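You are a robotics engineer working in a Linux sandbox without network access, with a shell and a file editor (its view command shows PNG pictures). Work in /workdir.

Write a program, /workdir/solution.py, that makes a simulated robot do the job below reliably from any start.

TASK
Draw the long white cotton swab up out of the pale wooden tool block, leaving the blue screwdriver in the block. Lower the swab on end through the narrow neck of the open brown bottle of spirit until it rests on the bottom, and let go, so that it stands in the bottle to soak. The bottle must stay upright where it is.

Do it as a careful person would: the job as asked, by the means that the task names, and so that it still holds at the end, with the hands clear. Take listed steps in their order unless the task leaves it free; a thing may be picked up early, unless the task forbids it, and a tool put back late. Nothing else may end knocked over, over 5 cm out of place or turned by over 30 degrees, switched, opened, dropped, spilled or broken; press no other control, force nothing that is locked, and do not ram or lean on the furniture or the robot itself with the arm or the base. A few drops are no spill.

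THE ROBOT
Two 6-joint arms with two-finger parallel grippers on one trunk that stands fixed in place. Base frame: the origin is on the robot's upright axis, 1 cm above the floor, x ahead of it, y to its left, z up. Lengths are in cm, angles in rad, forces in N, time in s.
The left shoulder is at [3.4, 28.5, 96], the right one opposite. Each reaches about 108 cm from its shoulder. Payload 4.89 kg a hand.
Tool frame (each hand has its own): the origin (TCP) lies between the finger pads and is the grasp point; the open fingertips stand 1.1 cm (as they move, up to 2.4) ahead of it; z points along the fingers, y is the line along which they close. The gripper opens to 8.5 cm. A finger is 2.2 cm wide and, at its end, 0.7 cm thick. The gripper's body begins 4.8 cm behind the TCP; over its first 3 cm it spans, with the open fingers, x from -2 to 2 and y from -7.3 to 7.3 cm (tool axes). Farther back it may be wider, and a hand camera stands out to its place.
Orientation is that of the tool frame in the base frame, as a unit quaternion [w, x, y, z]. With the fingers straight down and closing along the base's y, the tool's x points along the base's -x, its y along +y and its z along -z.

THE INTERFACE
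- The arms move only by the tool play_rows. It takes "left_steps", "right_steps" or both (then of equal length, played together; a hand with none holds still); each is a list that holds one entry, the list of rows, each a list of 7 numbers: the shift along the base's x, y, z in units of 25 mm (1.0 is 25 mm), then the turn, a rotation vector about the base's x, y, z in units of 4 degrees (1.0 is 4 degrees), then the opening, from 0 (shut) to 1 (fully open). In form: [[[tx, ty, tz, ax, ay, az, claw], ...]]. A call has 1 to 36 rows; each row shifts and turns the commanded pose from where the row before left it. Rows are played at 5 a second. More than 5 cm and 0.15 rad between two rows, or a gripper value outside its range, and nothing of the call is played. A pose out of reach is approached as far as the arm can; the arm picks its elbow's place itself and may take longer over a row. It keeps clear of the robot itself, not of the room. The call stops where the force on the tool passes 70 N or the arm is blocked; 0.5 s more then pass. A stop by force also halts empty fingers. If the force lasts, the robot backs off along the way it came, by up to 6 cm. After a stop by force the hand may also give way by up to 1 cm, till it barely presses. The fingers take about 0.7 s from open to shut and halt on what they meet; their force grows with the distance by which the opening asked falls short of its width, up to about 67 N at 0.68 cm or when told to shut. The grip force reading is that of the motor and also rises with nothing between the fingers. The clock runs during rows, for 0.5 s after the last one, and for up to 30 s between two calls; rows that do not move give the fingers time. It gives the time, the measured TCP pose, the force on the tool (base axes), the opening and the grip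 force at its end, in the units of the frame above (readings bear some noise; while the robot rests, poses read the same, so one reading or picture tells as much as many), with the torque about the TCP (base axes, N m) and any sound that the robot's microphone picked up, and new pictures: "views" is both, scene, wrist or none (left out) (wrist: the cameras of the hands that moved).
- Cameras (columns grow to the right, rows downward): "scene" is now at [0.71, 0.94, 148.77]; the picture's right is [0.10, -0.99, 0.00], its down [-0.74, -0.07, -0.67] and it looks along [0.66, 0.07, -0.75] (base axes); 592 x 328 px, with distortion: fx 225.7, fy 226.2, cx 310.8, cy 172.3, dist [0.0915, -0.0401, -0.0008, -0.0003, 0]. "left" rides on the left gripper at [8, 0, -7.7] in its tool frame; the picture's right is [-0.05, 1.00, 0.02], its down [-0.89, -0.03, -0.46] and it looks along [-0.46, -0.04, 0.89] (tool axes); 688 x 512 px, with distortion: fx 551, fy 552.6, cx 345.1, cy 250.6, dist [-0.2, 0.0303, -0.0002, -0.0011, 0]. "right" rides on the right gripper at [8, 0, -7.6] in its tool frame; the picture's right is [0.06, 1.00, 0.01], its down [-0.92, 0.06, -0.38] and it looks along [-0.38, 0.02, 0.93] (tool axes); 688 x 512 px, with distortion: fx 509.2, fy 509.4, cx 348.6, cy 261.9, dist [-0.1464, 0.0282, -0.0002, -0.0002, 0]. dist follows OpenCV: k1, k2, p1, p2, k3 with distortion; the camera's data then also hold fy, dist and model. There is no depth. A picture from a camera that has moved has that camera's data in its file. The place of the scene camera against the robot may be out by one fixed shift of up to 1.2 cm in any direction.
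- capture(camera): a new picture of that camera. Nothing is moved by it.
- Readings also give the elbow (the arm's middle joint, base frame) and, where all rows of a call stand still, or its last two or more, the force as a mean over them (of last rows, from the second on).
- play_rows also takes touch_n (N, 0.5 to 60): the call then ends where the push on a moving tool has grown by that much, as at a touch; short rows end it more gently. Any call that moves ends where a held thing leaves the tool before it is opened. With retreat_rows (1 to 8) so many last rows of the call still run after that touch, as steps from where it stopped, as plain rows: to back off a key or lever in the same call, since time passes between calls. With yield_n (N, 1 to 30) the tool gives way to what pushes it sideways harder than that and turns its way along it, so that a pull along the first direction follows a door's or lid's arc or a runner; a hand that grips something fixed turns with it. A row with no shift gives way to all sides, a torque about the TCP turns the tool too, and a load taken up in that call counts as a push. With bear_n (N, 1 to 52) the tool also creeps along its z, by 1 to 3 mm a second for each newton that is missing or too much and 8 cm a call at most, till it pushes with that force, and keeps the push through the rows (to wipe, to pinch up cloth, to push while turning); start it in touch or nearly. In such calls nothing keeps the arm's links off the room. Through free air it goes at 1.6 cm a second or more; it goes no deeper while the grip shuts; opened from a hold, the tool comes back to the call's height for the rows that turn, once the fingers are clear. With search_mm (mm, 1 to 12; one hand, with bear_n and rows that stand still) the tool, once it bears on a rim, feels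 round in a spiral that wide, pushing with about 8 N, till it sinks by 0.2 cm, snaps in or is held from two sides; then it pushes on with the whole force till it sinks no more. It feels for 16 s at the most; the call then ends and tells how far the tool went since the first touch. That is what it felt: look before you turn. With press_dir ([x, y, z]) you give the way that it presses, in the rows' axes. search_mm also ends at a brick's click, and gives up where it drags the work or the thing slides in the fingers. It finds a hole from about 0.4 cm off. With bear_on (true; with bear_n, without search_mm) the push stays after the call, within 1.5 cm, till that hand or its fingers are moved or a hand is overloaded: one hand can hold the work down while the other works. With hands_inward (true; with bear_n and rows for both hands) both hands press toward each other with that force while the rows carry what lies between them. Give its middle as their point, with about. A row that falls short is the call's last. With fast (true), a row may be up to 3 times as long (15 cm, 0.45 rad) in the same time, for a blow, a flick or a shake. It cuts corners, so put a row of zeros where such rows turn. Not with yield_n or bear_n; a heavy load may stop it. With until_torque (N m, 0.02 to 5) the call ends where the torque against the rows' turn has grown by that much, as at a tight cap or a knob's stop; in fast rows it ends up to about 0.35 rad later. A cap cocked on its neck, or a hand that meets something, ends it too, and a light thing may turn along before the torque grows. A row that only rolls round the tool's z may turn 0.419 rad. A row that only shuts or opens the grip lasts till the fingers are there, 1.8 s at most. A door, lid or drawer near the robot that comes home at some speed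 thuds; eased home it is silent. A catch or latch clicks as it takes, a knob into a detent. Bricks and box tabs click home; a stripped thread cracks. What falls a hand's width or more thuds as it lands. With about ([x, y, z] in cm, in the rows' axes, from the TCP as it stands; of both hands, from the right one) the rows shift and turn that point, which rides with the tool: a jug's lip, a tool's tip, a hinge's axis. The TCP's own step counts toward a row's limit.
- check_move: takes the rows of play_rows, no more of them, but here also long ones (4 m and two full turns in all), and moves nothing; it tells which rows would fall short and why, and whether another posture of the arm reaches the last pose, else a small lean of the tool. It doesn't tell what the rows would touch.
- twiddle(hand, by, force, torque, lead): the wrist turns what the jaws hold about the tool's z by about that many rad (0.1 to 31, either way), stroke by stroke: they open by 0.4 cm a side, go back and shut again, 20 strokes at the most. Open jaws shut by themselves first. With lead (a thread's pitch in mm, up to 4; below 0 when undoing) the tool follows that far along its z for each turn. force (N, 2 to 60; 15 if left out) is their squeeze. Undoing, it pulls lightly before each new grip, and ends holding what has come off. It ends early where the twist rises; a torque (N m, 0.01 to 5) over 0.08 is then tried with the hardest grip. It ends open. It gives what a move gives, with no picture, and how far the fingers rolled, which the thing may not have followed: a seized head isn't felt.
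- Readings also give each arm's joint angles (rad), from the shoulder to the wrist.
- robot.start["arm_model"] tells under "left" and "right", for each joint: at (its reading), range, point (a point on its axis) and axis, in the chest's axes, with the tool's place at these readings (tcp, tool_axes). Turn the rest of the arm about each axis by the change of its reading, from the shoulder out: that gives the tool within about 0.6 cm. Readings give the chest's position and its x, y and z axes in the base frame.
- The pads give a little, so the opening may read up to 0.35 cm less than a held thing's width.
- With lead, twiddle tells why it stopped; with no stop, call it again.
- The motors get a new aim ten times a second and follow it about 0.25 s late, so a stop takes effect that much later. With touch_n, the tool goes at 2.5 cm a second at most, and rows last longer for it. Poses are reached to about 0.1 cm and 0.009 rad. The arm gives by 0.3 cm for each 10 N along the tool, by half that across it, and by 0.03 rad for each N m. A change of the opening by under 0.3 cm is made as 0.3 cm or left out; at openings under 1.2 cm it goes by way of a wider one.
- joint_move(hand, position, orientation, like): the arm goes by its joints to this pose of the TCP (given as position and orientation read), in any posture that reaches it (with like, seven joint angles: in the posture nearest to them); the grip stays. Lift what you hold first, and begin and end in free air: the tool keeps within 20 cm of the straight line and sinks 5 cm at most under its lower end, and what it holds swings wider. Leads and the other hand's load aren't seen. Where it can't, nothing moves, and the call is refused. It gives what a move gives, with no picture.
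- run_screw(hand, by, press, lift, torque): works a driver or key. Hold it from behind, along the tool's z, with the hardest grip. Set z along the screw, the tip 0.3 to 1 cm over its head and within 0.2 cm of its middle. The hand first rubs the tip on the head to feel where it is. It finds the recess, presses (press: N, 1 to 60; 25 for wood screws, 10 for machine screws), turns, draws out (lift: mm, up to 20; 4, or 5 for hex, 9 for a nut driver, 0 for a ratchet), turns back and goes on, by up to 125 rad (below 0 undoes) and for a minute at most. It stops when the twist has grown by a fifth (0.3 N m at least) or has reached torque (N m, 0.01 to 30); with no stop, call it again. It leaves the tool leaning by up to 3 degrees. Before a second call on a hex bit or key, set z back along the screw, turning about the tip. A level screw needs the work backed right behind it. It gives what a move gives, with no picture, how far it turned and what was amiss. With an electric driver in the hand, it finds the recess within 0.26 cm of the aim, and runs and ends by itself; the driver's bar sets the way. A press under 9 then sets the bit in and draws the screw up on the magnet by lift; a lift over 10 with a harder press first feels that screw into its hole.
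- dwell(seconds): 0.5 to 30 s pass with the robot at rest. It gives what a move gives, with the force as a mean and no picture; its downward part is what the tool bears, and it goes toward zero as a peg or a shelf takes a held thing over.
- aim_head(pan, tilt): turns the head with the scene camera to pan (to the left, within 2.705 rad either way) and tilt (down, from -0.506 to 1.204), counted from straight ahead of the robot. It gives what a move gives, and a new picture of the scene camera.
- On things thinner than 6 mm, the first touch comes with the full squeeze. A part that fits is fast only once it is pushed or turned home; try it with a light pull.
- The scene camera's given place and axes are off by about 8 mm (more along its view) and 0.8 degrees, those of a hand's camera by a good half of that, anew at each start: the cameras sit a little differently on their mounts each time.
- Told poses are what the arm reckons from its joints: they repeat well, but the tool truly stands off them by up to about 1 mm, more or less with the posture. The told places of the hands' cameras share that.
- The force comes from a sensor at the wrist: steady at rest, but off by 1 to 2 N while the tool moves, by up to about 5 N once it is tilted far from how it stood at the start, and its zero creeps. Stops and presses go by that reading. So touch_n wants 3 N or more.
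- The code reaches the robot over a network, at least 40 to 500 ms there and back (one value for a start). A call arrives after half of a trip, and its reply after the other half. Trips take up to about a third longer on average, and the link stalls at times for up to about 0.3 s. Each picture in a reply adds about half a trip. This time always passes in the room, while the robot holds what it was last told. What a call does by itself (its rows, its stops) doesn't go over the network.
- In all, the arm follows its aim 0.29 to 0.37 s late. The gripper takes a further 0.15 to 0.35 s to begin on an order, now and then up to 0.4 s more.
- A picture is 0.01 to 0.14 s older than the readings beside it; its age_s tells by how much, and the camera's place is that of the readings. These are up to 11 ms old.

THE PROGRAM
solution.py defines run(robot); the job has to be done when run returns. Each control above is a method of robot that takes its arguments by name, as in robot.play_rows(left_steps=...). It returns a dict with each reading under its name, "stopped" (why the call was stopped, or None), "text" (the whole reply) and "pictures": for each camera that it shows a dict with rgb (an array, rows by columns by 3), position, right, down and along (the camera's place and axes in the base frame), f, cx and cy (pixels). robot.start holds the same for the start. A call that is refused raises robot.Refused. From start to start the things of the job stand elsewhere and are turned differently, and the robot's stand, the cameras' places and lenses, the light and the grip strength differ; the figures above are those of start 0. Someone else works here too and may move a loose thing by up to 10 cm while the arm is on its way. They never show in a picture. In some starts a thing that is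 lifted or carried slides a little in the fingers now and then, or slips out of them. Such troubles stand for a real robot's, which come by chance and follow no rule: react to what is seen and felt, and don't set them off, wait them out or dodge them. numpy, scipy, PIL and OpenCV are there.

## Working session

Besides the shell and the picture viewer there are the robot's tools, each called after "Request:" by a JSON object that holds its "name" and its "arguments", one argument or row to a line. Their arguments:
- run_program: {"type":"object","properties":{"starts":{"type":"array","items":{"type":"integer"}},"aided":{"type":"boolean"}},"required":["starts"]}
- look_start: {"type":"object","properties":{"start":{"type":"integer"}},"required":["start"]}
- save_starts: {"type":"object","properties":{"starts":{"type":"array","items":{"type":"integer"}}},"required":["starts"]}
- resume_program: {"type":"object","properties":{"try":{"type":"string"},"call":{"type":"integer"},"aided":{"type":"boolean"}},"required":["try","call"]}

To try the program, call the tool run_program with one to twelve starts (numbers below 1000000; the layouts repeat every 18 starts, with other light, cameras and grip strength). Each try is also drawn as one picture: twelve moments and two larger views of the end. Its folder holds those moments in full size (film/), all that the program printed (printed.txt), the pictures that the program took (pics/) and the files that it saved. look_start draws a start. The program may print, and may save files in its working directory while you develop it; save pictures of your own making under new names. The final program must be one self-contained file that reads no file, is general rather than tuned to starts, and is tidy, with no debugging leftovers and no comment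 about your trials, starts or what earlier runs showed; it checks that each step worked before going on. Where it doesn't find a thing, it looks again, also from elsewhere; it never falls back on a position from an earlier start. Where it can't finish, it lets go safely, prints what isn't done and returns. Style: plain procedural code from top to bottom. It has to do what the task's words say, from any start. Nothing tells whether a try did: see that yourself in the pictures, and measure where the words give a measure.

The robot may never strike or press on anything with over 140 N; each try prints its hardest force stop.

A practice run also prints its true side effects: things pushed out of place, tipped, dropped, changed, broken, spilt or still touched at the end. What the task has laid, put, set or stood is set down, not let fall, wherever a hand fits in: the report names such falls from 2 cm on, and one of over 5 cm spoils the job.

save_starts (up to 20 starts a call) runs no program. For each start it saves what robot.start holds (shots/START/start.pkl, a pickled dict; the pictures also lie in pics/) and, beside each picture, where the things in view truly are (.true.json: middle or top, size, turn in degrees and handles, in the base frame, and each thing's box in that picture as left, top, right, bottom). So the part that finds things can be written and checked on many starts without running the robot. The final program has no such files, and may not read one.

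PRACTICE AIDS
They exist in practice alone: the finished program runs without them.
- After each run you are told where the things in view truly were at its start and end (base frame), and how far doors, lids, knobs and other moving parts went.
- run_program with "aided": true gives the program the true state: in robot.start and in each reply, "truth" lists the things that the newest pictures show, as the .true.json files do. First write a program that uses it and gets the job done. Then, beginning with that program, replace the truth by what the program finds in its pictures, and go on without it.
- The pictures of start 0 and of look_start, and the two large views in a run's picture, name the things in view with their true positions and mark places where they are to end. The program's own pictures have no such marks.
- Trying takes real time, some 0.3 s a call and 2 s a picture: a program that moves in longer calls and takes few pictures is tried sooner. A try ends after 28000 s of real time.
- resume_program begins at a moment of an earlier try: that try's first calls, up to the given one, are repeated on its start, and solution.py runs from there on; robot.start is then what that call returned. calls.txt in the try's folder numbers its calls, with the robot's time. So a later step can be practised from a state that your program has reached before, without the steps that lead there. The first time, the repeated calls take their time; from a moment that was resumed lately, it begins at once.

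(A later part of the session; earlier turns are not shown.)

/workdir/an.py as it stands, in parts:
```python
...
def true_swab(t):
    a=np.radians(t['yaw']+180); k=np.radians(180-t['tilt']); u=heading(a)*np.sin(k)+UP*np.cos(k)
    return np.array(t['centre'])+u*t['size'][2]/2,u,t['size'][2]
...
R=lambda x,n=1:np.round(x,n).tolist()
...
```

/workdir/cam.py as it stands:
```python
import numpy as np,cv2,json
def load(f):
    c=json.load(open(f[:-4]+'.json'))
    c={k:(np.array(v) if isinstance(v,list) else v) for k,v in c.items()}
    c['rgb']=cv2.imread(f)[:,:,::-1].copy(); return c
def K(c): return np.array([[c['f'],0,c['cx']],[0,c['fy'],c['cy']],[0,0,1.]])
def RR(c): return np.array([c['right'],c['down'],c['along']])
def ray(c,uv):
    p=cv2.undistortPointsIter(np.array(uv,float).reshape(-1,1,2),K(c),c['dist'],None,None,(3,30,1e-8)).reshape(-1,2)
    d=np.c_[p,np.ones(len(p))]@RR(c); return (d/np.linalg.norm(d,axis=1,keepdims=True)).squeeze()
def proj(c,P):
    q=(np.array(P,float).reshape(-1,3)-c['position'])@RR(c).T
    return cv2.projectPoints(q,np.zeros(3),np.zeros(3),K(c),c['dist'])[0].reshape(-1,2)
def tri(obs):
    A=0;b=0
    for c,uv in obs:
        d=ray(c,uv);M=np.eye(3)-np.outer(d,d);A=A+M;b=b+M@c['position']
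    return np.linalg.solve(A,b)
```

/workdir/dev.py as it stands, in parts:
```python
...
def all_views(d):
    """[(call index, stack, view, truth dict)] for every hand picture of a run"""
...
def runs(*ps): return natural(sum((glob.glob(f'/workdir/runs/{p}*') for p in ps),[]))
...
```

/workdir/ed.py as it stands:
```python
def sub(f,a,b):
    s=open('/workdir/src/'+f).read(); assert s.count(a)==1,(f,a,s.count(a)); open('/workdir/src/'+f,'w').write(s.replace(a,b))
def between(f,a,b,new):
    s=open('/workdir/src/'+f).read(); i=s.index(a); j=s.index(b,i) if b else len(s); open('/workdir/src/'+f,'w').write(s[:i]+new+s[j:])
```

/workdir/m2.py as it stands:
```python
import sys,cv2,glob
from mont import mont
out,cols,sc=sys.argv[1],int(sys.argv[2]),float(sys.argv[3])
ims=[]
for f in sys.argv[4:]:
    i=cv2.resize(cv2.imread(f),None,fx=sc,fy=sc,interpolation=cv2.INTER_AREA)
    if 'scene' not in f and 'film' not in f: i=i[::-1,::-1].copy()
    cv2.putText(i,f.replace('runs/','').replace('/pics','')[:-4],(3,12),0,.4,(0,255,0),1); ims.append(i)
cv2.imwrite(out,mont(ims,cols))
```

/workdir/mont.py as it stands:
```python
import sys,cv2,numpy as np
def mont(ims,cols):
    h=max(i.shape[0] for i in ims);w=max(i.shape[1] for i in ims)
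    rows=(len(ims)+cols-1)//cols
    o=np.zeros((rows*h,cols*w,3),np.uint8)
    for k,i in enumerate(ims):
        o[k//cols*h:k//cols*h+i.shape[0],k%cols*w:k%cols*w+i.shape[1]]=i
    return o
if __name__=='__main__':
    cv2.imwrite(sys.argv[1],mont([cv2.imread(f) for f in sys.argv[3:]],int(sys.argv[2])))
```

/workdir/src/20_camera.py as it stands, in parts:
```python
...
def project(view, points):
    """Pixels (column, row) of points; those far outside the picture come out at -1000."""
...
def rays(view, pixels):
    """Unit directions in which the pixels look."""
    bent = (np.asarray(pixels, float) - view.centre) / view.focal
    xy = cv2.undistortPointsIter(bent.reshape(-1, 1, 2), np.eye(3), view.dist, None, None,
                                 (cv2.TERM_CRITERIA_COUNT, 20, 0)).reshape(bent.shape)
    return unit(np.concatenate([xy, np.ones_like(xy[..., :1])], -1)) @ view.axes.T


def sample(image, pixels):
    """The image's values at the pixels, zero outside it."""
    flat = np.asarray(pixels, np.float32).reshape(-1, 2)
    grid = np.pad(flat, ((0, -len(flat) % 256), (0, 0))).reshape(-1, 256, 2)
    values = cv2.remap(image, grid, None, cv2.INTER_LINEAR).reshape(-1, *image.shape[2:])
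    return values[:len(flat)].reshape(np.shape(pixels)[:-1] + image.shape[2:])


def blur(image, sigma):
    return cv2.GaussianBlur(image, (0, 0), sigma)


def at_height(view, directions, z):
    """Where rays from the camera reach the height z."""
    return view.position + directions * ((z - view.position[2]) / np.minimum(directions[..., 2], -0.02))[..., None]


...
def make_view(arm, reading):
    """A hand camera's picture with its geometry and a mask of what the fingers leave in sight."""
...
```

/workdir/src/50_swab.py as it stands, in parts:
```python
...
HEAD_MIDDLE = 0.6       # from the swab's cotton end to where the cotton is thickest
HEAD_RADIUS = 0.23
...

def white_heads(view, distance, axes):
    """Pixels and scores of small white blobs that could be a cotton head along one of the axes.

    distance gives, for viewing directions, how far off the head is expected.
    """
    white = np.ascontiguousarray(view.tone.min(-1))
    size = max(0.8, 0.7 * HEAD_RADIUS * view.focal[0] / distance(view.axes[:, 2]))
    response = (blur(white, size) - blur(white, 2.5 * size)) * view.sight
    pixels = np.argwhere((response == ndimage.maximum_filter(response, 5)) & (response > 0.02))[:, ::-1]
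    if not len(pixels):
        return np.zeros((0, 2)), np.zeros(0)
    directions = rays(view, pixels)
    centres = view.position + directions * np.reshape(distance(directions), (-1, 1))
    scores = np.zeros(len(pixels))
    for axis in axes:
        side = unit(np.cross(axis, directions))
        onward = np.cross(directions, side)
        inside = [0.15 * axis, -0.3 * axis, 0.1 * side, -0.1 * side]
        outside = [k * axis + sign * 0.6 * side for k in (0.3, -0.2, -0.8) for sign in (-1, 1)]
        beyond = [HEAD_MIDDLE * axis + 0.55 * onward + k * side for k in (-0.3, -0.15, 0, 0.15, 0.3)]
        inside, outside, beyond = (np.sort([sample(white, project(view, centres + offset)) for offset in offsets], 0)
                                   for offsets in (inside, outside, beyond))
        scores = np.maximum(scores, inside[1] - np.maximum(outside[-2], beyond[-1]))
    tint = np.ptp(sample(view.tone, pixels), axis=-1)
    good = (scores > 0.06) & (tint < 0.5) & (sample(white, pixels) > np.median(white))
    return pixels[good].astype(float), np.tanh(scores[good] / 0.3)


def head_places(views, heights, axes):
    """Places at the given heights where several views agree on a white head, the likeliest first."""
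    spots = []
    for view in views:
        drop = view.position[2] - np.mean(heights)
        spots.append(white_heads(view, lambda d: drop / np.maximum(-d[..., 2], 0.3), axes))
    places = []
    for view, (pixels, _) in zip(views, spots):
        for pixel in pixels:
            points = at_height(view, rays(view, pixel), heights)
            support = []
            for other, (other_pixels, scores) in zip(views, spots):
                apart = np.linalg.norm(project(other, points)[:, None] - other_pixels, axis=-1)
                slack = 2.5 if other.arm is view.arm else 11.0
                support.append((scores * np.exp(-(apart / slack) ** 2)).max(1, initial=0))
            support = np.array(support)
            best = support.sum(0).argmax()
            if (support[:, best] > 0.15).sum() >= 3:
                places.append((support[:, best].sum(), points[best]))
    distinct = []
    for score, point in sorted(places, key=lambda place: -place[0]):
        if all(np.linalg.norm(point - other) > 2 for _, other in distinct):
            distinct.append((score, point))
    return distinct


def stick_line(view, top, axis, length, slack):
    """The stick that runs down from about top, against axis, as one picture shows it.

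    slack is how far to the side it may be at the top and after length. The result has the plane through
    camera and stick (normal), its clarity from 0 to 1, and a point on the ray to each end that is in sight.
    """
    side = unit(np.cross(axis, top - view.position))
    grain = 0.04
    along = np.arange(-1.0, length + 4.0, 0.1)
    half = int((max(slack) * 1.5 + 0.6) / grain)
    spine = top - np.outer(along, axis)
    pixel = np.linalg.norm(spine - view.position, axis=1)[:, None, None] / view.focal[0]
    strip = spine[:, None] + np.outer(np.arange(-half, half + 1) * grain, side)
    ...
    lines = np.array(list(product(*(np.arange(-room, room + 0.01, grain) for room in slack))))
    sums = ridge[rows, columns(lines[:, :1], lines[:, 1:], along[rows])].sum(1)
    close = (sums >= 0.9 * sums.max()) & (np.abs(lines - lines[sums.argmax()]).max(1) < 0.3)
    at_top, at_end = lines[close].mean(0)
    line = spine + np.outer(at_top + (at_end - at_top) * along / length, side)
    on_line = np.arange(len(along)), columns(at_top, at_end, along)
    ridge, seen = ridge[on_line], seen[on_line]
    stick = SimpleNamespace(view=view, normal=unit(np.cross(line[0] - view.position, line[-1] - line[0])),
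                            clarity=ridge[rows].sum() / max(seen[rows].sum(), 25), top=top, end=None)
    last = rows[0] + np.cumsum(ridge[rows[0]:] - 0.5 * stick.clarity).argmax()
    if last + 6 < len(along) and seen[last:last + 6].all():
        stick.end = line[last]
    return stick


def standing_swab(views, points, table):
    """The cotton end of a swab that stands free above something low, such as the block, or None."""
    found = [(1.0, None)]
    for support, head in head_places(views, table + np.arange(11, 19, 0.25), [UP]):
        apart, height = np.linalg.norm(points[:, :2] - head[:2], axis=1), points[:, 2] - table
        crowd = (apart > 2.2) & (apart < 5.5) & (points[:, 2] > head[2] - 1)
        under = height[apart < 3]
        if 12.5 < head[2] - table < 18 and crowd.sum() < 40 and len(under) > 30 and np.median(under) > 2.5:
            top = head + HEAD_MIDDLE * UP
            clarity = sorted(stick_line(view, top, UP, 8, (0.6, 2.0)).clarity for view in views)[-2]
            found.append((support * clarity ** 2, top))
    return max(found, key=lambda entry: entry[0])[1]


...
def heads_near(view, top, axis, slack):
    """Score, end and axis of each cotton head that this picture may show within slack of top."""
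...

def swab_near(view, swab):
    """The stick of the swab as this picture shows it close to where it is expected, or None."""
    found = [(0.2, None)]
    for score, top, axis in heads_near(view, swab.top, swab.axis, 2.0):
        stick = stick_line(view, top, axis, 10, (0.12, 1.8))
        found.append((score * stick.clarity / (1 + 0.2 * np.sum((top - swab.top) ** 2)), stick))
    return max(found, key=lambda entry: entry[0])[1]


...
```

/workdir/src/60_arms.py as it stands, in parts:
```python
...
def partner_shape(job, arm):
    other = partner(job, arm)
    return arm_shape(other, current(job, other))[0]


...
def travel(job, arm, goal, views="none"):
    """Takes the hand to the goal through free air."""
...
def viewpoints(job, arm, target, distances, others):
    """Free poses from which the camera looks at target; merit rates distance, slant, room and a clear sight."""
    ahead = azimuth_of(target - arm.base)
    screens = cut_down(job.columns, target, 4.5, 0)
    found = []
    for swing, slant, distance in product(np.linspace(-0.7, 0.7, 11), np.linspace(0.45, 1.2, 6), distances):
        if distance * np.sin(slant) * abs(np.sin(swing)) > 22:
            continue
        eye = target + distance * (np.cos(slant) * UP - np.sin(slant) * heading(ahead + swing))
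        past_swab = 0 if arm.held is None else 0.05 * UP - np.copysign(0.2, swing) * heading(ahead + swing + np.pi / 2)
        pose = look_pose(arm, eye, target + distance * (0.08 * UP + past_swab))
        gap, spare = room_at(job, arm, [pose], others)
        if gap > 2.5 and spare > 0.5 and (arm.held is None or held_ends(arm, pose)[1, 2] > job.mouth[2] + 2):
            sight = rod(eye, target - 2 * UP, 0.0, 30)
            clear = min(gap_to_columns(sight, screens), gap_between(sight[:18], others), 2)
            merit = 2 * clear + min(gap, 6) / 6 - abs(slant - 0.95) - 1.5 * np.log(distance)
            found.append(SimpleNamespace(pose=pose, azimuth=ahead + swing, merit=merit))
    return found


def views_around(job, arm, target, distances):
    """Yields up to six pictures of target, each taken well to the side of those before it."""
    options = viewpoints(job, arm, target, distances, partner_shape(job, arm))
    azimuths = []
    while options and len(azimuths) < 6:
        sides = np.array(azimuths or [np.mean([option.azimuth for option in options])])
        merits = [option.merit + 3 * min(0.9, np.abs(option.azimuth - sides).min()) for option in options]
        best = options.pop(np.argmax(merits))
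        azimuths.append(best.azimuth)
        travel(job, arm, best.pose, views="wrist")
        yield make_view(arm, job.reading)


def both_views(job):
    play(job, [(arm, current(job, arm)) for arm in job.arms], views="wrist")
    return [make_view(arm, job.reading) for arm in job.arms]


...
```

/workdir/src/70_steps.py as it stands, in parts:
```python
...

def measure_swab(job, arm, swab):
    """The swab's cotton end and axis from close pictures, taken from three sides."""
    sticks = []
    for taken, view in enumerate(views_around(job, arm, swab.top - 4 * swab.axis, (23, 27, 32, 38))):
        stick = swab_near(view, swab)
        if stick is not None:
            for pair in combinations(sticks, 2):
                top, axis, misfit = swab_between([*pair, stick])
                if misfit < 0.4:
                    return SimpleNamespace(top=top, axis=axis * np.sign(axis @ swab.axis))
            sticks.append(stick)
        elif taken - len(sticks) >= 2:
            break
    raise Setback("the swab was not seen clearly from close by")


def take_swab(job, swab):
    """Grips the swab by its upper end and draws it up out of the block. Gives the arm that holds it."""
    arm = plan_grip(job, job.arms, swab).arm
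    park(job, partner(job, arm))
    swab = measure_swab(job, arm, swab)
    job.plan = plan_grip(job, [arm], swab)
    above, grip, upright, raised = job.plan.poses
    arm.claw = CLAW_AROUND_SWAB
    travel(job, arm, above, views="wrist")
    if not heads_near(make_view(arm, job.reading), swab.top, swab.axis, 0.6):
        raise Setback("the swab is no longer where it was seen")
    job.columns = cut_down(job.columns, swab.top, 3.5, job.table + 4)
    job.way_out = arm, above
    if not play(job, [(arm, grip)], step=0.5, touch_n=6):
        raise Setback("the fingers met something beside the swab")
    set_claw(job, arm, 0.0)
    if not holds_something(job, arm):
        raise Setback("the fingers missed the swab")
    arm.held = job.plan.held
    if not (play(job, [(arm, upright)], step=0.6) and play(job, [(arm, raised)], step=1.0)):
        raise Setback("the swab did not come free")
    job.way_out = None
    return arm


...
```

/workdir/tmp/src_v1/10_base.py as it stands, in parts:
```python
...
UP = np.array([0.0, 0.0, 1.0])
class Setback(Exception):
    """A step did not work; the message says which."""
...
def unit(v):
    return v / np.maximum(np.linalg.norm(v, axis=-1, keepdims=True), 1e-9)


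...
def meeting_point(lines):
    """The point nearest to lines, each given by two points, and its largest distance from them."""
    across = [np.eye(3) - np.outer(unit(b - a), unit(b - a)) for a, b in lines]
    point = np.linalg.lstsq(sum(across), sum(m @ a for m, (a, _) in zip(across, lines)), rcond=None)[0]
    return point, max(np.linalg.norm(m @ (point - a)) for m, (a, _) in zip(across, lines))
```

```bash
cd /workdir && cat runs/011_start32/notes.txt; cat runs/011_start32/printed.txt; cat t1.py; cat an.py
```

```text
[2] camera_error -> [-0.03, -0.1, -0.29] 
[2] camera_error -> [-0.09, 0.66, 0.28] 
[6] bottles_in -> () 
[6] bottles_in -> () 
[6] bottles_in -> () 
[6] bottles_in -> ({view=view:right mouth=[85.18, -29.08, 95.4] height=13.39 share=0.93}) 
[6] bottles_in -> ({view=view:right mouth=[85.22, -29.07, 95.41] height=13.40 share=1.00}) 
[6] bottles_in -> ({view=view:right mouth=[85.2, -29.07, 95.4] height=13.39 share=0.78}) 
[6] standing_swab -> [91.02, 5.11, 96.36] 
[6] survey -> {top=[91.02, 5.11, 96.36] axis=[0.0, 0.0, 1.0]} ([85.2, -29.07, 95.4], 13.39, 82.01)
[6] plan_grip -> {merit=4.47 arm=right held={top=[-0.24, 0.0, 0.91] end=[7.64, 0.0, 12.17]} azimuth=0.81} 
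[9] swab_near -> None 
[12] swab_near -> {view=view:right clarity=0.98 top=[91.0, 6.11, 96.44] end=None} 
[13] swab_near -> {view=view:right clarity=0.77 top=[89.07, 6.2, 95.45] end=[87.89, 7.74, 85.62]} 
[14] swab_near -> None 
[15] swab_near -> {view=view:right clarity=0.70 top=[90.57, 6.83, 96.61] end=None} 
[15] swab_between -> ([88.36, 5.5, 98.11], [-0.16, 0.1, -0.98], 1.78) 
[16] swab_near -> {view=view:right clarity=0.99 top=[91.42, 5.22, 96.9] end=None} 
[16] swab_between -> ([88.41, 5.47, 98.1], [0.14, -0.12, 0.98], 1.79) 
[16] swab_between -> ([88.49, 5.75, 98.69], [-0.08, 0.11, -0.99], 0.04) 
[16] measure_swab -> {top=[88.49, 5.75, 98.69] axis=[0.08, -0.11, 0.99]} 
[16] plan_grip -> {merit=5.26 arm=right held={top=[-0.29, 0.0, 0.94] end=[10.15, 0.0, 13.38]} azimuth=1.14} 
[19] heads_near -> ((0.96, [88.6, 5.7, 98.66], [0.08, -0.11, 0.99])) 
[23] take_swab -> right 
[25] bottles_in -> ({view=view:right mouth=[85.28, -29.05, 95.42] height=13.41 share=0.92}) 
[26] bottles_in -> ({view=view:right mouth=[85.28, -29.03, 95.46] height=13.45 share=0.92}) 
[26] measure_bottle -> None ([85.26, -29.03, 95.46], 13.39, 82.01)
[29] mouth_near -> [85.12, -29.07, 95.5] 
[29] mouth_near -> None 
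[29] stick_line -> {view=view:left clarity=0.52 top=[85.31, -29.02, 114.19] end=[85.66, -28.83, 97.69]} 
[29] stick_line -> {view=view:right clarity=0.93 top=[85.31, -29.02, 114.19] end=None} 
[29] measure_hold -> True {top=[-0.22, 0.04, 1.0] end=[9.89, 0.11, 13.78]}[85.21, -29.07, 95.48]
[29] off_centre -> 0.66 
[31] mouth_near -> [85.13, -29.09, 95.49] 
[31] mouth_near -> None 
[31] stick_line -> {view=view:left clarity=0.54 top=[85.18, -29.05, 114.29] end=[85.11, -29.06, 97.99]} 
[31] stick_line -> {view=view:right clarity=0.92 top=[85.18, -29.05, 114.29] end=None} 
[31] measure_hold -> True {top=[-0.18, 0.01, 0.97] end=[9.9, 0.08, 13.78]}[85.18, -29.08, 95.49]
[31] off_centre -> 0.02 
[31] centre_over_mouth -> True 
[34] mouth_near -> [85.12, -29.09, 95.49] 
[34] mouth_near -> [85.09, -29.15, 95.63] 
[34] stick_line -> {view=view:left clarity=0.85 top=[85.19, -29.08, 104.36] end=None} 
[34] stick_line -> {view=view:right clarity=0.93 top=[85.19, -29.08, 104.36] end=None} 
[34] measure_hold -> True {top=[-0.09, 0.05, 0.9] end=[9.87, 0.07, 13.81]}[85.2, -29.11, 95.5]
[34] off_centre -> 0.07 
[34] enter_neck -> True 
[36] t=105.1 STOP [(8.52, [0.0, -0.3, 1.3]), (0.48, [0.1, 2.1, 1.4])] ["stopped in row 18 (right hand): the force on the tool changed by as much as was asked; the commanded pose now lies on the row's li"]
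[37] t=106.5 STOP [(8.52, [-0.1, -0.7, 1.4]), (0.48, [-0.1, 2.0, 1.3])] ["stopped in row 4 (right hand): the force on the tool changed by as much as was asked; the commanded pose now lies on the row's lin"]
[37] lower_to_bottom -> None 
[39] let_go -> [85.05, -29.07, 98.55] 
[40] mouth_near -> [85.12, -29.07, 95.5] 
[40] heads_near -> ((0.84, [85.59, -28.06, 96.92], [0.0, 0.0, 1.0]), (0.74, [85.82, -28.37, 97.67], [0.12, 0.03, 0.99]), (0.99, [86.03, -28.79, 98.65], [0.12, 0.03, 0.99])) 
[42] cpu 12
The swab stands in the bottle.
from dev import *
for d in runs(*sys.argv[1:]):
    V=all_views(d); n=[l for l in open(d+'/notes.txt') if '] survey ->' in l][0]
    sw=SimpleNamespace(top=np.array(eval(n.split('top=')[1].split(' axis')[0])),axis=UP)
    M=[v for v in V if v.stack[-1]=='measure_swab'][:3]; W=[v.get() for v in M]; t0=time.time(); S=[swab_near(w,sw) for w in W]; t0=time.time()-t0; top,u,l=true_swab(M[0].T['cotton swab'])
    o=[]
    hand=M[0].hand
    for v in M+[v for v in V if v.stack[-1]=='take_swab'][:1]+[v for v in V if v.stack[-1]=='let_go']:
        w=v.get(); top1=true_swab(v.T['cotton swab'])[0]; 
        H=heads_near(w,top1,UP,2.0); near=[np.linalg.norm(h[1]-top1)<(1.0 if v.stack[-1]!='let_go' else 2) for h in H]
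        o.append(f"{max([h[0] for h,k in zip(H,near) if k],default=0):.2f}/{max([h[0] for h,k in zip(H,near) if not k],default=0):.2f}".replace('0.','.').replace('/.00',''))
    if any(s is None for s in S): print(d[14:],[s is not None for s in S],*o); continue
    t,a,m=swab_between(S); print(d[14:],R(t-top),round(m,2),*o)
print(t0)
import sys,glob,pickle,numpy as np
from scipy.spatial.transform import Rotation
def natural(fs): return sorted(fs,key=lambda f:(f.split('_start')[0],int(f.split('_start')[1].split('/')[0].split('_')[0])))
def heading(a): return np.array([np.cos(a),np.sin(a),0])
UP=np.array([0,0,1.])
def true_swab(t):
    a=np.radians(t['yaw']+180); k=np.radians(180-t['tilt']); u=heading(a)*np.sin(k)+UP*np.cos(k)
    return np.array(t['centre'])+u*t['size'][2]/2,u,t['size'][2]
def pose_of(r,h):
    w,x,y,z=r[h+'_orientation']; return np.array(r[h+'_position']),Rotation.from_quat([x,y,z,w]).as_matrix()
R=lambda x,n=1:np.round(x,n).tolist()
if __name__=='__main__':
  for d in natural(glob.glob(f'runs/{sys.argv[1]}*')):
    try: L=pickle.load(open(d+'/log.pkl','rb'))
    except Exception as e: print(d,'no log',open(d+'/printed.txt').read()[-300:]); continue
    T={};o=[];prev={}
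    for i,r in enumerate(L):
        for t in r.get('truth',[]) if (r.get('pics') or i==0) else []:
            if 'centre' in t:
                T[t['name']]=t
                if t['name'] in('spirit bottle','wooden tool block','small screwdriver'):
                    if t['name'] in prev and np.linalg.norm(np.array(prev[t['name']])-t['centre'])>.5: o.append(f"[{i}]MOVED {t['name']} {R(np.array(t['centre'])-prev[t['name']])}")
                    prev[t['name']]=t['centre']
        for name,res,mouth,held in r.get('ev',[]):
            if name=='plan_grip' and not any('arm=' in x for x in o): o.append(res.split(' held')[0][1:])
            if name=='measure_swab' and 'cotton swab' in T:
                top,u,l=true_swab(T['cotton swab']); o.append(f"sw{R(res['top']-top)} {np.degrees(np.arccos(min(1,res['axis']@u))):.0f}°")
            if name=='measure_bottle' and 'spirit bottle' in T:
                b=T['spirit bottle']; o.append(f"mo{R(mouth-[*b['centre'][:2],b['foot_top_z'][1]])}")
            if name=='measure_hold' and 'cotton swab' in T and held:
                s=T['cotton swab'];b=T['spirit bottle'];p,A=pose_of(r,held[0][0])
                o.append(f"hov{R(np.array(s['centre'][:2])-b['centre'][:2])}t{s['tilt']} ez{(p+A@held[0][1]['end'])[2]-s['foot_top_z'][0]:.1f}")
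            if name=='lower_to_bottom': o.append(f"F{[r[h+'_ft_force'][2] for h,_ in held]} tilt{[round(np.degrees(np.arccos(-pose_of(r,h)[1][2,2]))) for h,_ in held]}")
    print(d[5:],f"t={L[-1]['clock']:.0f} n={len(L)}",' '.join(o).replace(', ',','),'|',open(d+'/printed.txt').read().strip().replace('\n',' / ')[-400:])
```

```bash
cd /workdir && python3 - <<'E'
from dev import *
for d in ('runs/011_start33','runs/011_start32'):
    V=all_views(d)
    print([ (v.i,v.file.split('/')[-1]) for v in V if v.stack and v.stack[-1]=='measure_swab'][:6])
E
python3 m2.py /tmp/a.png 3 0.7 runs/011_start33/pics/01[124578]_right.png
```

```text
[(8, '011_right.png'), (9, '012_right.png'), (10, '014_right.png'), (11, '015_right.png'), (12, '017_right.png'), (13, '018_right.png')]
[(9, '012_right.png'), (12, '016_right.png'), (13, '018_right.png'), (14, '019_right.png'), (15, '020_right.png'), (16, '022_right.png')]
```

View /tmp/a.png

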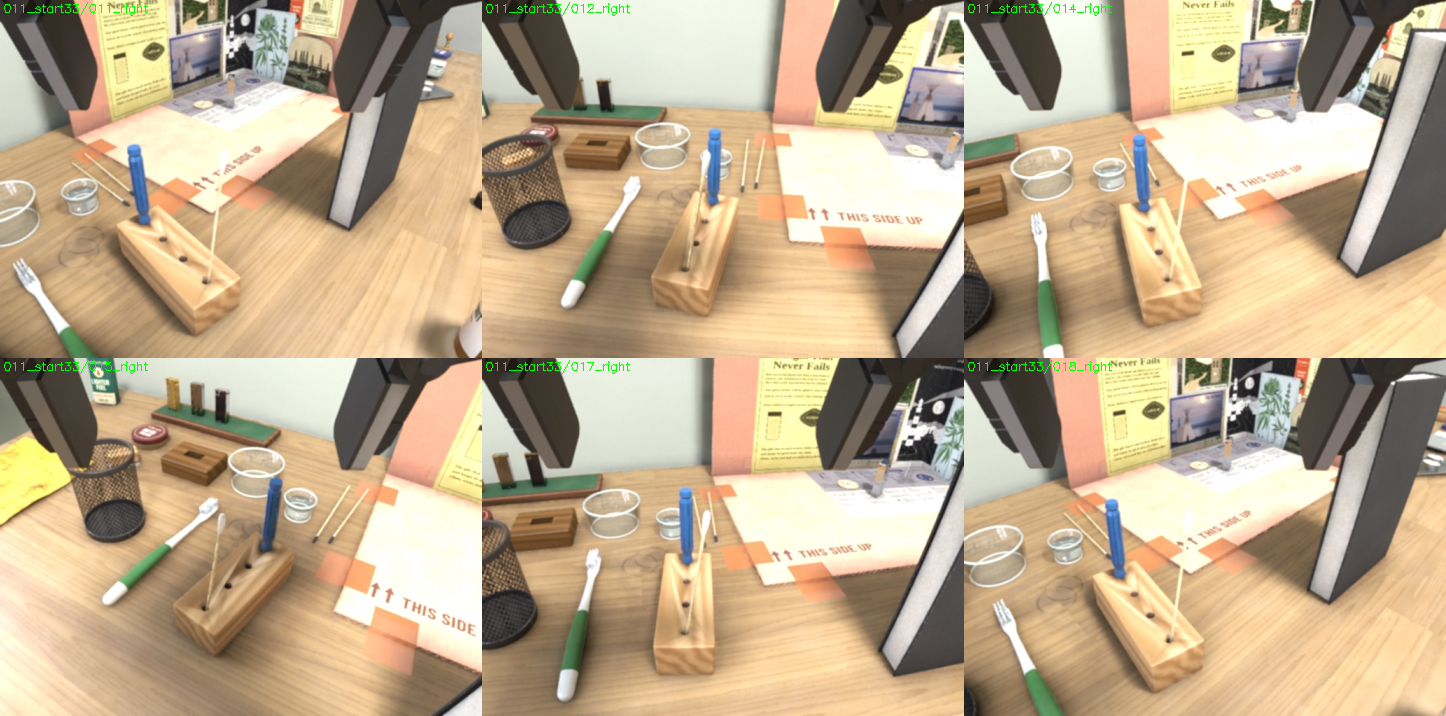

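```bash
cd /workdir && cp -r src src_011 && cat ed.py && python3 - <<'E'
from ed import *
between('50_swab.py','def white_heads','    places = []\n','''def white_heads(view, height):
    """Pixels and scores of small white blobs that could be an upright cotton head at about this height."""
    white = np.ascontiguousarray(view.tone.min(-1))
    distance = np.linalg.norm(at_height(view, view.axes[:, 2], height) - view.position)
    size = max(0.8, 0.7 * HEAD_RADIUS * view.focal[0] / distance)
    response = (blur(white, size) - blur(white, 2.5 * size)) * view.sight
    pixels = np.argwhere((response == ndimage.maximum_filter(response, 5)) & (response > 0.02))[:, ::-1]
    if not len(pixels):
        return np.zeros((0, 2)), np.zeros(0)
    directions = rays(view, pixels)
    centres = view.position + directions * (view.position[2] - height) / np.maximum(-directions[:, 2:], 0.3)
    side = unit(np.cross(UP, directions))
    onward = np.cross(directions, side)
    inside = [0.15 * UP, -0.3 * UP, 0.1 * side, -0.1 * side]
    outside = [k * UP + sign * 0.6 * side for k in (0.3, -0.2, -0.8) for sign in (-1, 1)]
    beyond = [HEAD_MIDDLE * UP + 0.55 * onward + k * side for k in (-0.3, -0.15, 0, 0.15, 0.3)]
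    inside, outside, beyond = (np.sort([sample(white, project(view, centres + offset)) for offset in offsets], 0)
                               for offsets in (inside, outside, beyond))
    scores = inside[1] - np.maximum(outside[-2], beyond[-1])
    tint = np.ptp(sample(view.tone, pixels), axis=-1)
    good = (scores > 0.06) & (tint < 0.5) & (sample(white, pixels) > np.median(white))
    return pixels[good].astype(float), np.tanh(scores[good] / 0.3)


def head_places(views, heights):
    """Places at the given heights where several views agree on a white head, the likeliest first."""
    spots = [white_heads(view, np.mean(heights)) for view in views]
''')
sub('50_swab.py','table + np.arange(11, 19, 0.25), [UP])','table + np.arange(11, 19, 0.25))')
sub('50_swab.py','and a point on the ray to each end that is in sight.','and a point on the ray to its end, if that is in sight.')
sub('50_swab.py',', top=top, end=None)',', end=None)')
s=open('src/50_swab.py').read()
s=s[:s.index('def swab_near')]+'''def top_near(view, expected):
    """Where this picture shows the end of a cotton head on a stick, close to where it is expected, or None."""
    found = [(0.2, None)]
    for score, top, axis in heads_near(view, expected, UP, 2.7):
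        clarity = stick_line(view, top, axis, 10, (0.12, 1.8)).clarity
        found.append((score * clarity / (1 + 0.15 * np.sum((top - expected) ** 2)), top))
    return max(found, key=lambda entry: entry[0])[1]


def swab_between(views, lines):
    """The swab, if three of the sight lines agree on its top and three of the pictures on its axis."""
    for three in combinations(lines, 3):
        top, misfit = meeting_point(three)
        if misfit > 0.15:
            continue
        sticks = [stick_line(view, top, UP, 10, (0.16, 2.2)) for view in views]
        choices = combinations([stick for stick in sticks if stick.clarity > 0.2], 3)
        for chosen in sorted(choices, key=lambda choice: -sum(stick.clarity for stick in choice)):
            _, spread, directions = np.linalg.svd([stick.normal for stick in chosen])
            if spread[2] < 0.035 * spread[1]:
                return SimpleNamespace(top=top, axis=directions[2] * np.sign(directions[2, 2]))
    return None


'''
open('src/50_swab.py','w').write(s)
between('70_steps.py','def measure_swab','def take_swab','''def measure_swab(job, arm, expected):
    """The swab's cotton end and axis from close pictures, taken from three sides or more."""
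    views, lines = [], []
    for view in views_around(job, arm, expected - 4 * UP, (23, 27, 32, 38)):
        views.append(view)
        top = top_near(view, expected)
        if top is not None:
            lines.append((view.position, top))
        swab = swab_between(views, lines)
        if swab:
            return swab
        if len(views) > 2 * len(lines) + 3:
            break
    raise Setback("the swab was not seen clearly from close by")


def still_there(view, swab):
    """Tells whether the picture shows the swab's head or its stick where they were measured."""
    heads = heads_near(view, swab.top, swab.axis, 0.6)
    return bool(heads) or stick_line(view, swab.top, swab.axis, 10, (0.2, 0.3)).clarity > 0.35


''')
sub('70_steps.py','swab = measure_swab(job, arm, swab)','swab = measure_swab(job, arm, swab.top)')
sub('70_steps.py','if not heads_near(make_view(arm, job.reading), swab.top, swab.axis, 0.6):','if not still_there(make_view(arm, job.reading), swab):')
E
sed -n '/^def head_places/,/^def stick_line/p' src/50_swab.py | head -12
cat > t9.py <<'E'
from dev import *
from multiprocessing import Pool
def one(d):
    try: V=all_views(d)
    except Exception as e: return d+' nolog'
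    n=[l for l in open(d+'/notes.txt') if '] survey ->' in l]
    if not n: return d+' nosurvey'
    exp=np.array(eval(n[0].split('top=')[1].split(' axis')[0]))
    M=[v for v in V if v.stack and v.stack[-1]=='measure_swab'][:6]
    if 'cotton swab' in M[0].T: top,u,l=true_swab(M[0].T['cotton swab'])
    else:
        l=[l for l in open(d+'/notes.txt') if '] measure_swab ->' in l][0]
        top=np.array(eval(l.split('top=')[1].split(' axis')[0])); u=unit(np.array(eval(l.split('axis=')[1].split('}')[0])))
    views,lines=[],[]; t0=time.time()
    for v in M:
        w=v.get(); views.append(w); t=top_near(w,exp)
        if t is not None: lines.append((w.position,t))
        sw=swab_between(views,lines)
        if sw: break
    o=f"{d[14:]} n={len(views)}/{len(lines)} mis={meeting_point(lines)[1]:.2f} exp={np.linalg.norm(exp-top):.1f} "
    if not sw: return o+'FAIL'
    S=[stick_line(w,sw.top,UP,10,(0.16,2.2)) for w in views]
    sp=np.linalg.svd([s.normal for s in S])[1]
    o+=f"{R(sw.top-top)} {np.degrees(np.arccos(min(1,sw.axis@u))):.1f}° r={sp[2]/sp[1]:.3f} t={time.time()-t0:.1f}"
    A=[v for v in V if v.stack and v.stack[-1]=='take_swab'][:1]
    for v in A:
        w=v.get()
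        o+=f" there={stick_line(w,sw.top,sw.axis,10,(0.2,0.3)).clarity:.2f} else="+str([round(float(stick_line(w,sw.top+k*w.axes[:,0],sw.axis,10,(0.2,0.3)).clarity),2) for k in (-3,-1.5,1.5,3)])
    return o
if __name__=='__main__':
    cv2.setNumThreads(1)
    for o in Pool(4).imap(one,runs(*sys.argv[1:])): print(o)
E
ls runs | cut -c1-3 | uniq -c; nproc; python3 t9.py 008 009 010 011
```

```text
def sub(f,a,b):
    s=open('/workdir/src/'+f).read(); assert s.count(a)==1,(f,a,s.count(a)); open('/workdir/src/'+f,'w').write(s.replace(a,b))
def between(f,a,b,new):
    s=open('/workdir/src/'+f).read(); i=s.index(a); j=s.index(b,i) if b else len(s); open('/workdir/src/'+f,'w').write(s[:i]+new+s[j:])
def head_places(views, heights):
    """Places at the given heights where several views agree on a white head, the likeliest first."""
    spots = [white_heads(view, np.mean(heights)) for view in views]
    places = []
    for view, (pixels, _) in zip(views, spots):
        for pixel in pixels:
            points = at_height(view, rays(view, pixel), heights)
            support = []
            for other, (other_pixels, scores) in zip(views, spots):
                apart = np.linalg.norm(project(other, points)[:, None] - other_pixels, axis=-1)
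                slack = 2.5 if other.arm is view.arm else 11.0
                support.append((scores * np.exp(-(apart / slack) ** 2)).max(1, initial=0))
      1 002
      1 003
      1 004
     12 006
      1 007
      9 008
     12 009
      8 010
     12 011
2
008_start1 n=3/3 mis=0.07 exp=0.6 [-0.0, 0.1, 0.0] 0.5° r=0.001 t=1.1 there=0.96 else=[0.12, 0.09, 0.04, 0.06]
008_start2 n=3/3 mis=0.05 exp=0.5 [-0.0, -0.0, -0.0] 0.4° r=0.003 t=0.9 there=0.70 else=[0.04, 0.04, 0.26, 0.29]
008_start3 n=3/3 mis=0.06 exp=0.4 [0.1, 0.2, -0.1] 0.5° r=0.002 t=1.4 there=0.92 else=[0.13, 0.09, 0.04, 0.11]
008_start4 n=3/3 mis=0.04 exp=0.8 [-0.1, 0.1, -0.3] 0.4° r=0.000 t=1.3 there=0.71 else=[0.38, 0.14, 0.07, 0.03]
008_start5 n=3/3 mis=0.03 exp=0.3 [-0.0, 0.1, -0.0] 0.8° r=0.003 t=1.1 there=0.75 else=[0.08, 0.1, 0.32, 0.05]
008_start6 n=3/3 mis=0.06 exp=0.8 [-0.1, -0.0, -0.1] 0.2° r=0.002 t=1.2 there=0.94 else=[0.05, 0.1, 0.06, 0.09]
008_start7 n=3/3 mis=0.05 exp=0.6 [-0.0, 0.0, -0.0] 0.5° r=0.001 t=1.1 there=1.00 else=[0.13, 0.1, 0.06, 0.06]
008_start8 n=3/3 mis=0.03 exp=1.0 [0.1, 0.0, 0.1] 0.2° r=0.002 t=1.2 there=0.98 else=[0.06, 0.04, 0.03, 0.07]
008_start9 n=3/3 mis=0.11 exp=0.4 [0.1, -0.1, 0.1] 0.7° r=0.008 t=1.2 there=0.93 else=[0.11, 0.1, 0.03, 0.09]
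009_start8 n=3/3 mis=0.05 exp=1.0 [0.1, 0.1, 0.1] 0.4° r=0.000 t=1.2 there=0.98 else=[0.05, 0.05, 0.03, 0.14]
009_start10 n=3/3 mis=0.03 exp=0.5 [-0.1, -0.0, 0.2] 0.6° r=0.007 t=1.0 there=0.61 else=[0.18, 0.15, 0.04, 0.01]
009_start11 n=3/3 mis=0.01 exp=0.5 [-0.1, -0.0, 0.1] 0.9° r=0.000 t=1.1 there=0.92 else=[0.11, 0.08, 0.04, 0.08]
009_start12 n=3/3 mis=0.04 exp=0.4 [-0.1, -0.1, 0.1] 0.4° r=0.005 t=1.3 there=0.92 else=[0.05, 0.05, 0.05, 0.07]
009_start13 n=3/3 mis=0.03 exp=0.4 [0.0, -0.1, 0.2] 0.8° r=0.029 t=1.3 there=0.60 else=[0.05, 0.17, 0.11, 0.11]
009_start14 n=3/3 mis=0.05 exp=1.2 [-0.0, -0.1, 0.5] 0.5° r=0.005 t=1.3 there=0.76 else=[0.03, 0.08, 0.21, 0.16]
009_start15 n=3/3 mis=0.03 exp=0.6 [0.1, 0.0, 0.4] 0.4° r=0.000 t=1.2 there=0.83 else=[0.01, 0.12, 0.12, 0.04]
009_start16 n=3/3 mis=0.03 exp=1.1 [-0.1, 0.0, -0.0] 0.2° r=0.001 t=1.1 there=1.00 else=[0.15, 0.12, 0.09, 0.09]
009_start17 n=3/3 mis=0.12 exp=0.9 [-0.0, 0.2, -0.0] 0.8° r=0.009 t=1.2 there=0.96 else=[0.09, 0.12, 0.08, 0.1]
009_start18 n=3/3 mis=0.07 exp=1.6 [-0.1, 0.2, 0.3] 0.1° r=0.006 t=1.1 there=0.85 else=[0.03, 0.07, 0.21, 0.06]
009_start19 n=3/3 mis=0.06 exp=0.5 [-0.1, 0.1, 0.1] 0.5° r=0.000 t=1.0 there=0.97 else=[0.11, 0.07, 0.07, 0.08]
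009_start20 n=3/3 mis=0.05 exp=0.2 [-0.1, -0.0, 0.1] 0.5° r=0.003 t=1.1 there=0.88 else=[0.06, 0.02, 0.41, 0.48]
010_start3 n=3/3 mis=0.02 exp=0.4 [0.0, 0.0, -0.1] 0.4° r=0.002 t=1.3 there=0.93 else=[0.13, 0.09, 0.03, 0.12]
010_start8 n=3/3 mis=0.04 exp=0.6 [0.1, 0.1, 0.2] 0.4° r=0.000 t=1.2 there=0.98 else=[0.07, 0.06, 0.03, 0.08]
010_start21 n=3/3 mis=0.03 exp=0.4 [-0.1, 0.1, 0.2] 0.1° r=0.001 t=1.3 there=0.96 else=[0.14, 0.1, 0.06, 0.1]
010_start22 n=3/3 mis=0.06 exp=0.3 [-0.0, 0.1, -0.1] 0.6° r=0.007 t=1.3 there=0.99 else=[0.1, 0.08, 0.06, 0.03]
010_start23 n=3/3 mis=0.10 exp=1.4 [0.1, -0.1, 0.0] 0.9° r=0.014 t=1.2 there=0.74 else=[0.04, 0.1, 0.23, 0.03]
010_start24 n=3/3 mis=0.04 exp=0.5 [-0.0, 0.0, 0.1] 0.5° r=0.004 t=1.0 there=0.92 else=[0.07, 0.12, 0.08, 0.05]
010_start25 n=3/3 mis=0.10 exp=0.5 [-0.1, -0.1, 0.0] 0.4° r=0.004 t=1.2 there=1.00 else=[0.17, 0.11, 0.05, 0.06]
010_start26 n=3/3 mis=0.07 exp=1.0 [-0.1, 0.1, 0.1] 0.7° r=0.007 t=1.2 there=0.92 else=[0.05, 0.05, 0.02, 0.14]
011_start25 n=3/3 mis=0.07 exp=0.4 [0.1, 0.0, -0.0] 0.6° r=0.001 t=1.2 there=0.99 else=[0.18, 0.11, 0.04, 0.06]
011_start27 n=3/3 mis=0.10 exp=0.4 [0.0, -0.0, 0.0] 0.6° r=0.005 t=1.1 there=0.80 else=[0.11, 0.09, 0.03, 0.07]
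011_start28 n=3/3 mis=0.03 exp=0.2 [-0.1, 0.0, 0.1] 0.7° r=0.006 t=1.0 there=0.60 else=[0.18, 0.22, 0.05, 0.02]
011_start29 n=3/3 mis=0.05 exp=0.5 [0.0, -0.0, -0.0] 0.5° r=0.002 t=1.1 there=0.93 else=[0.12, 0.07, 0.05, 0.08]
011_start30 n=3/3 mis=0.05 exp=1.0 [0.0, 0.1, -0.0] 0.9° r=0.001 t=1.2 there=0.92 else=[0.05, 0.05, 0.04, 0.08]
011_start31 n=3/3 mis=0.07 exp=1.1 [0.1, 0.1, -0.1] 0.3° r=0.023 t=1.2 there=0.37 else=[0.16, 0.28, 0.17, 0.09]
011_start32 n=4/3 mis=0.05 exp=3.5 [0.0, 0.0, -0.0] 0.4° r=0.007 t=1.5 there=0.82 else=[0.12, 0.31, 0.04, 0.02]
011_start33 n=5/3 mis=0.07 exp=0.3 [-0.0, -0.0, 0.1] 0.3° r=0.040 t=1.8 there=0.63 else=[0.01, 0.15, 0.09, 0.03]
011_start34 n=3/3 mis=0.03 exp=0.4 [0.0, 0.0, -0.0] 0.3° r=0.002 t=1.1 there=0.92 else=[0.11, 0.09, 0.03, 0.08]
011_start35 n=3/3 mis=0.09 exp=1.1 [0.0, -0.0, -0.0] 0.3° r=0.002 t=0.9 there=0.96 else=[0.08, 0.11, 0.05, 0.11]
011_start36 n=3/3 mis=0.03 exp=0.7 [-0.0, -0.0, 0.1] 0.2° r=0.002 t=1.0 there=0.80 else=[0.03, 0.09, 0.12, 0.08]
011_start37 n=3/3 mis=0.03 exp=0.5 [-0.0, -0.0, -0.0] 0.6° r=0.019 t=0.6 there=0.69 else=[0.1, 0.09, 0.04, 0.08]
```

```bash
cd /workdir && python3 - <<'E'
from ed import *
sub('70_steps.py','.clarity > 0.35','.clarity > 0.5')
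sub('60_arms.py','azimuth=ahead + swing, merit=merit))','azimuth=ahead + swing, slant=slant, merit=merit))')
between('60_arms.py','def views_around','def both_views','''def views_around(job, arm, target, distances):
    """Yields up to eight pictures of target, each from a direction well apart from those before it."""
    options = viewpoints(job, arm, target, distances, partner_shape(job, arm))
    angles = np.array([(option.azimuth, 0.8 * option.slant) for option in options])
    merits = np.array([option.merit for option in options])
    taken = []
    for _ in options[:8]:
        apart = cdist(angles, angles[taken] if taken else [angles.mean(0)]).min(1)
        taken.append(np.argmax(merits + 3 * np.minimum(apart, 0.9)))
        merits[taken] = -np.inf
        travel(job, arm, options[taken[-1]].pose, views="wrist")
        yield make_view(arm, job.reading)


''')
E
sed -i 's/swab_near/top_near/g; s/in(.standing_swab.,/in("swab_between","standing_swab",/' devtail.py; grep -n "quiet=" devtail.py; sh build.sh
```

```text
20:        quiet=any(n in("swab_between","standing_swab",'bottles_in','lying_swab','top_near') for n in _STACK)
```

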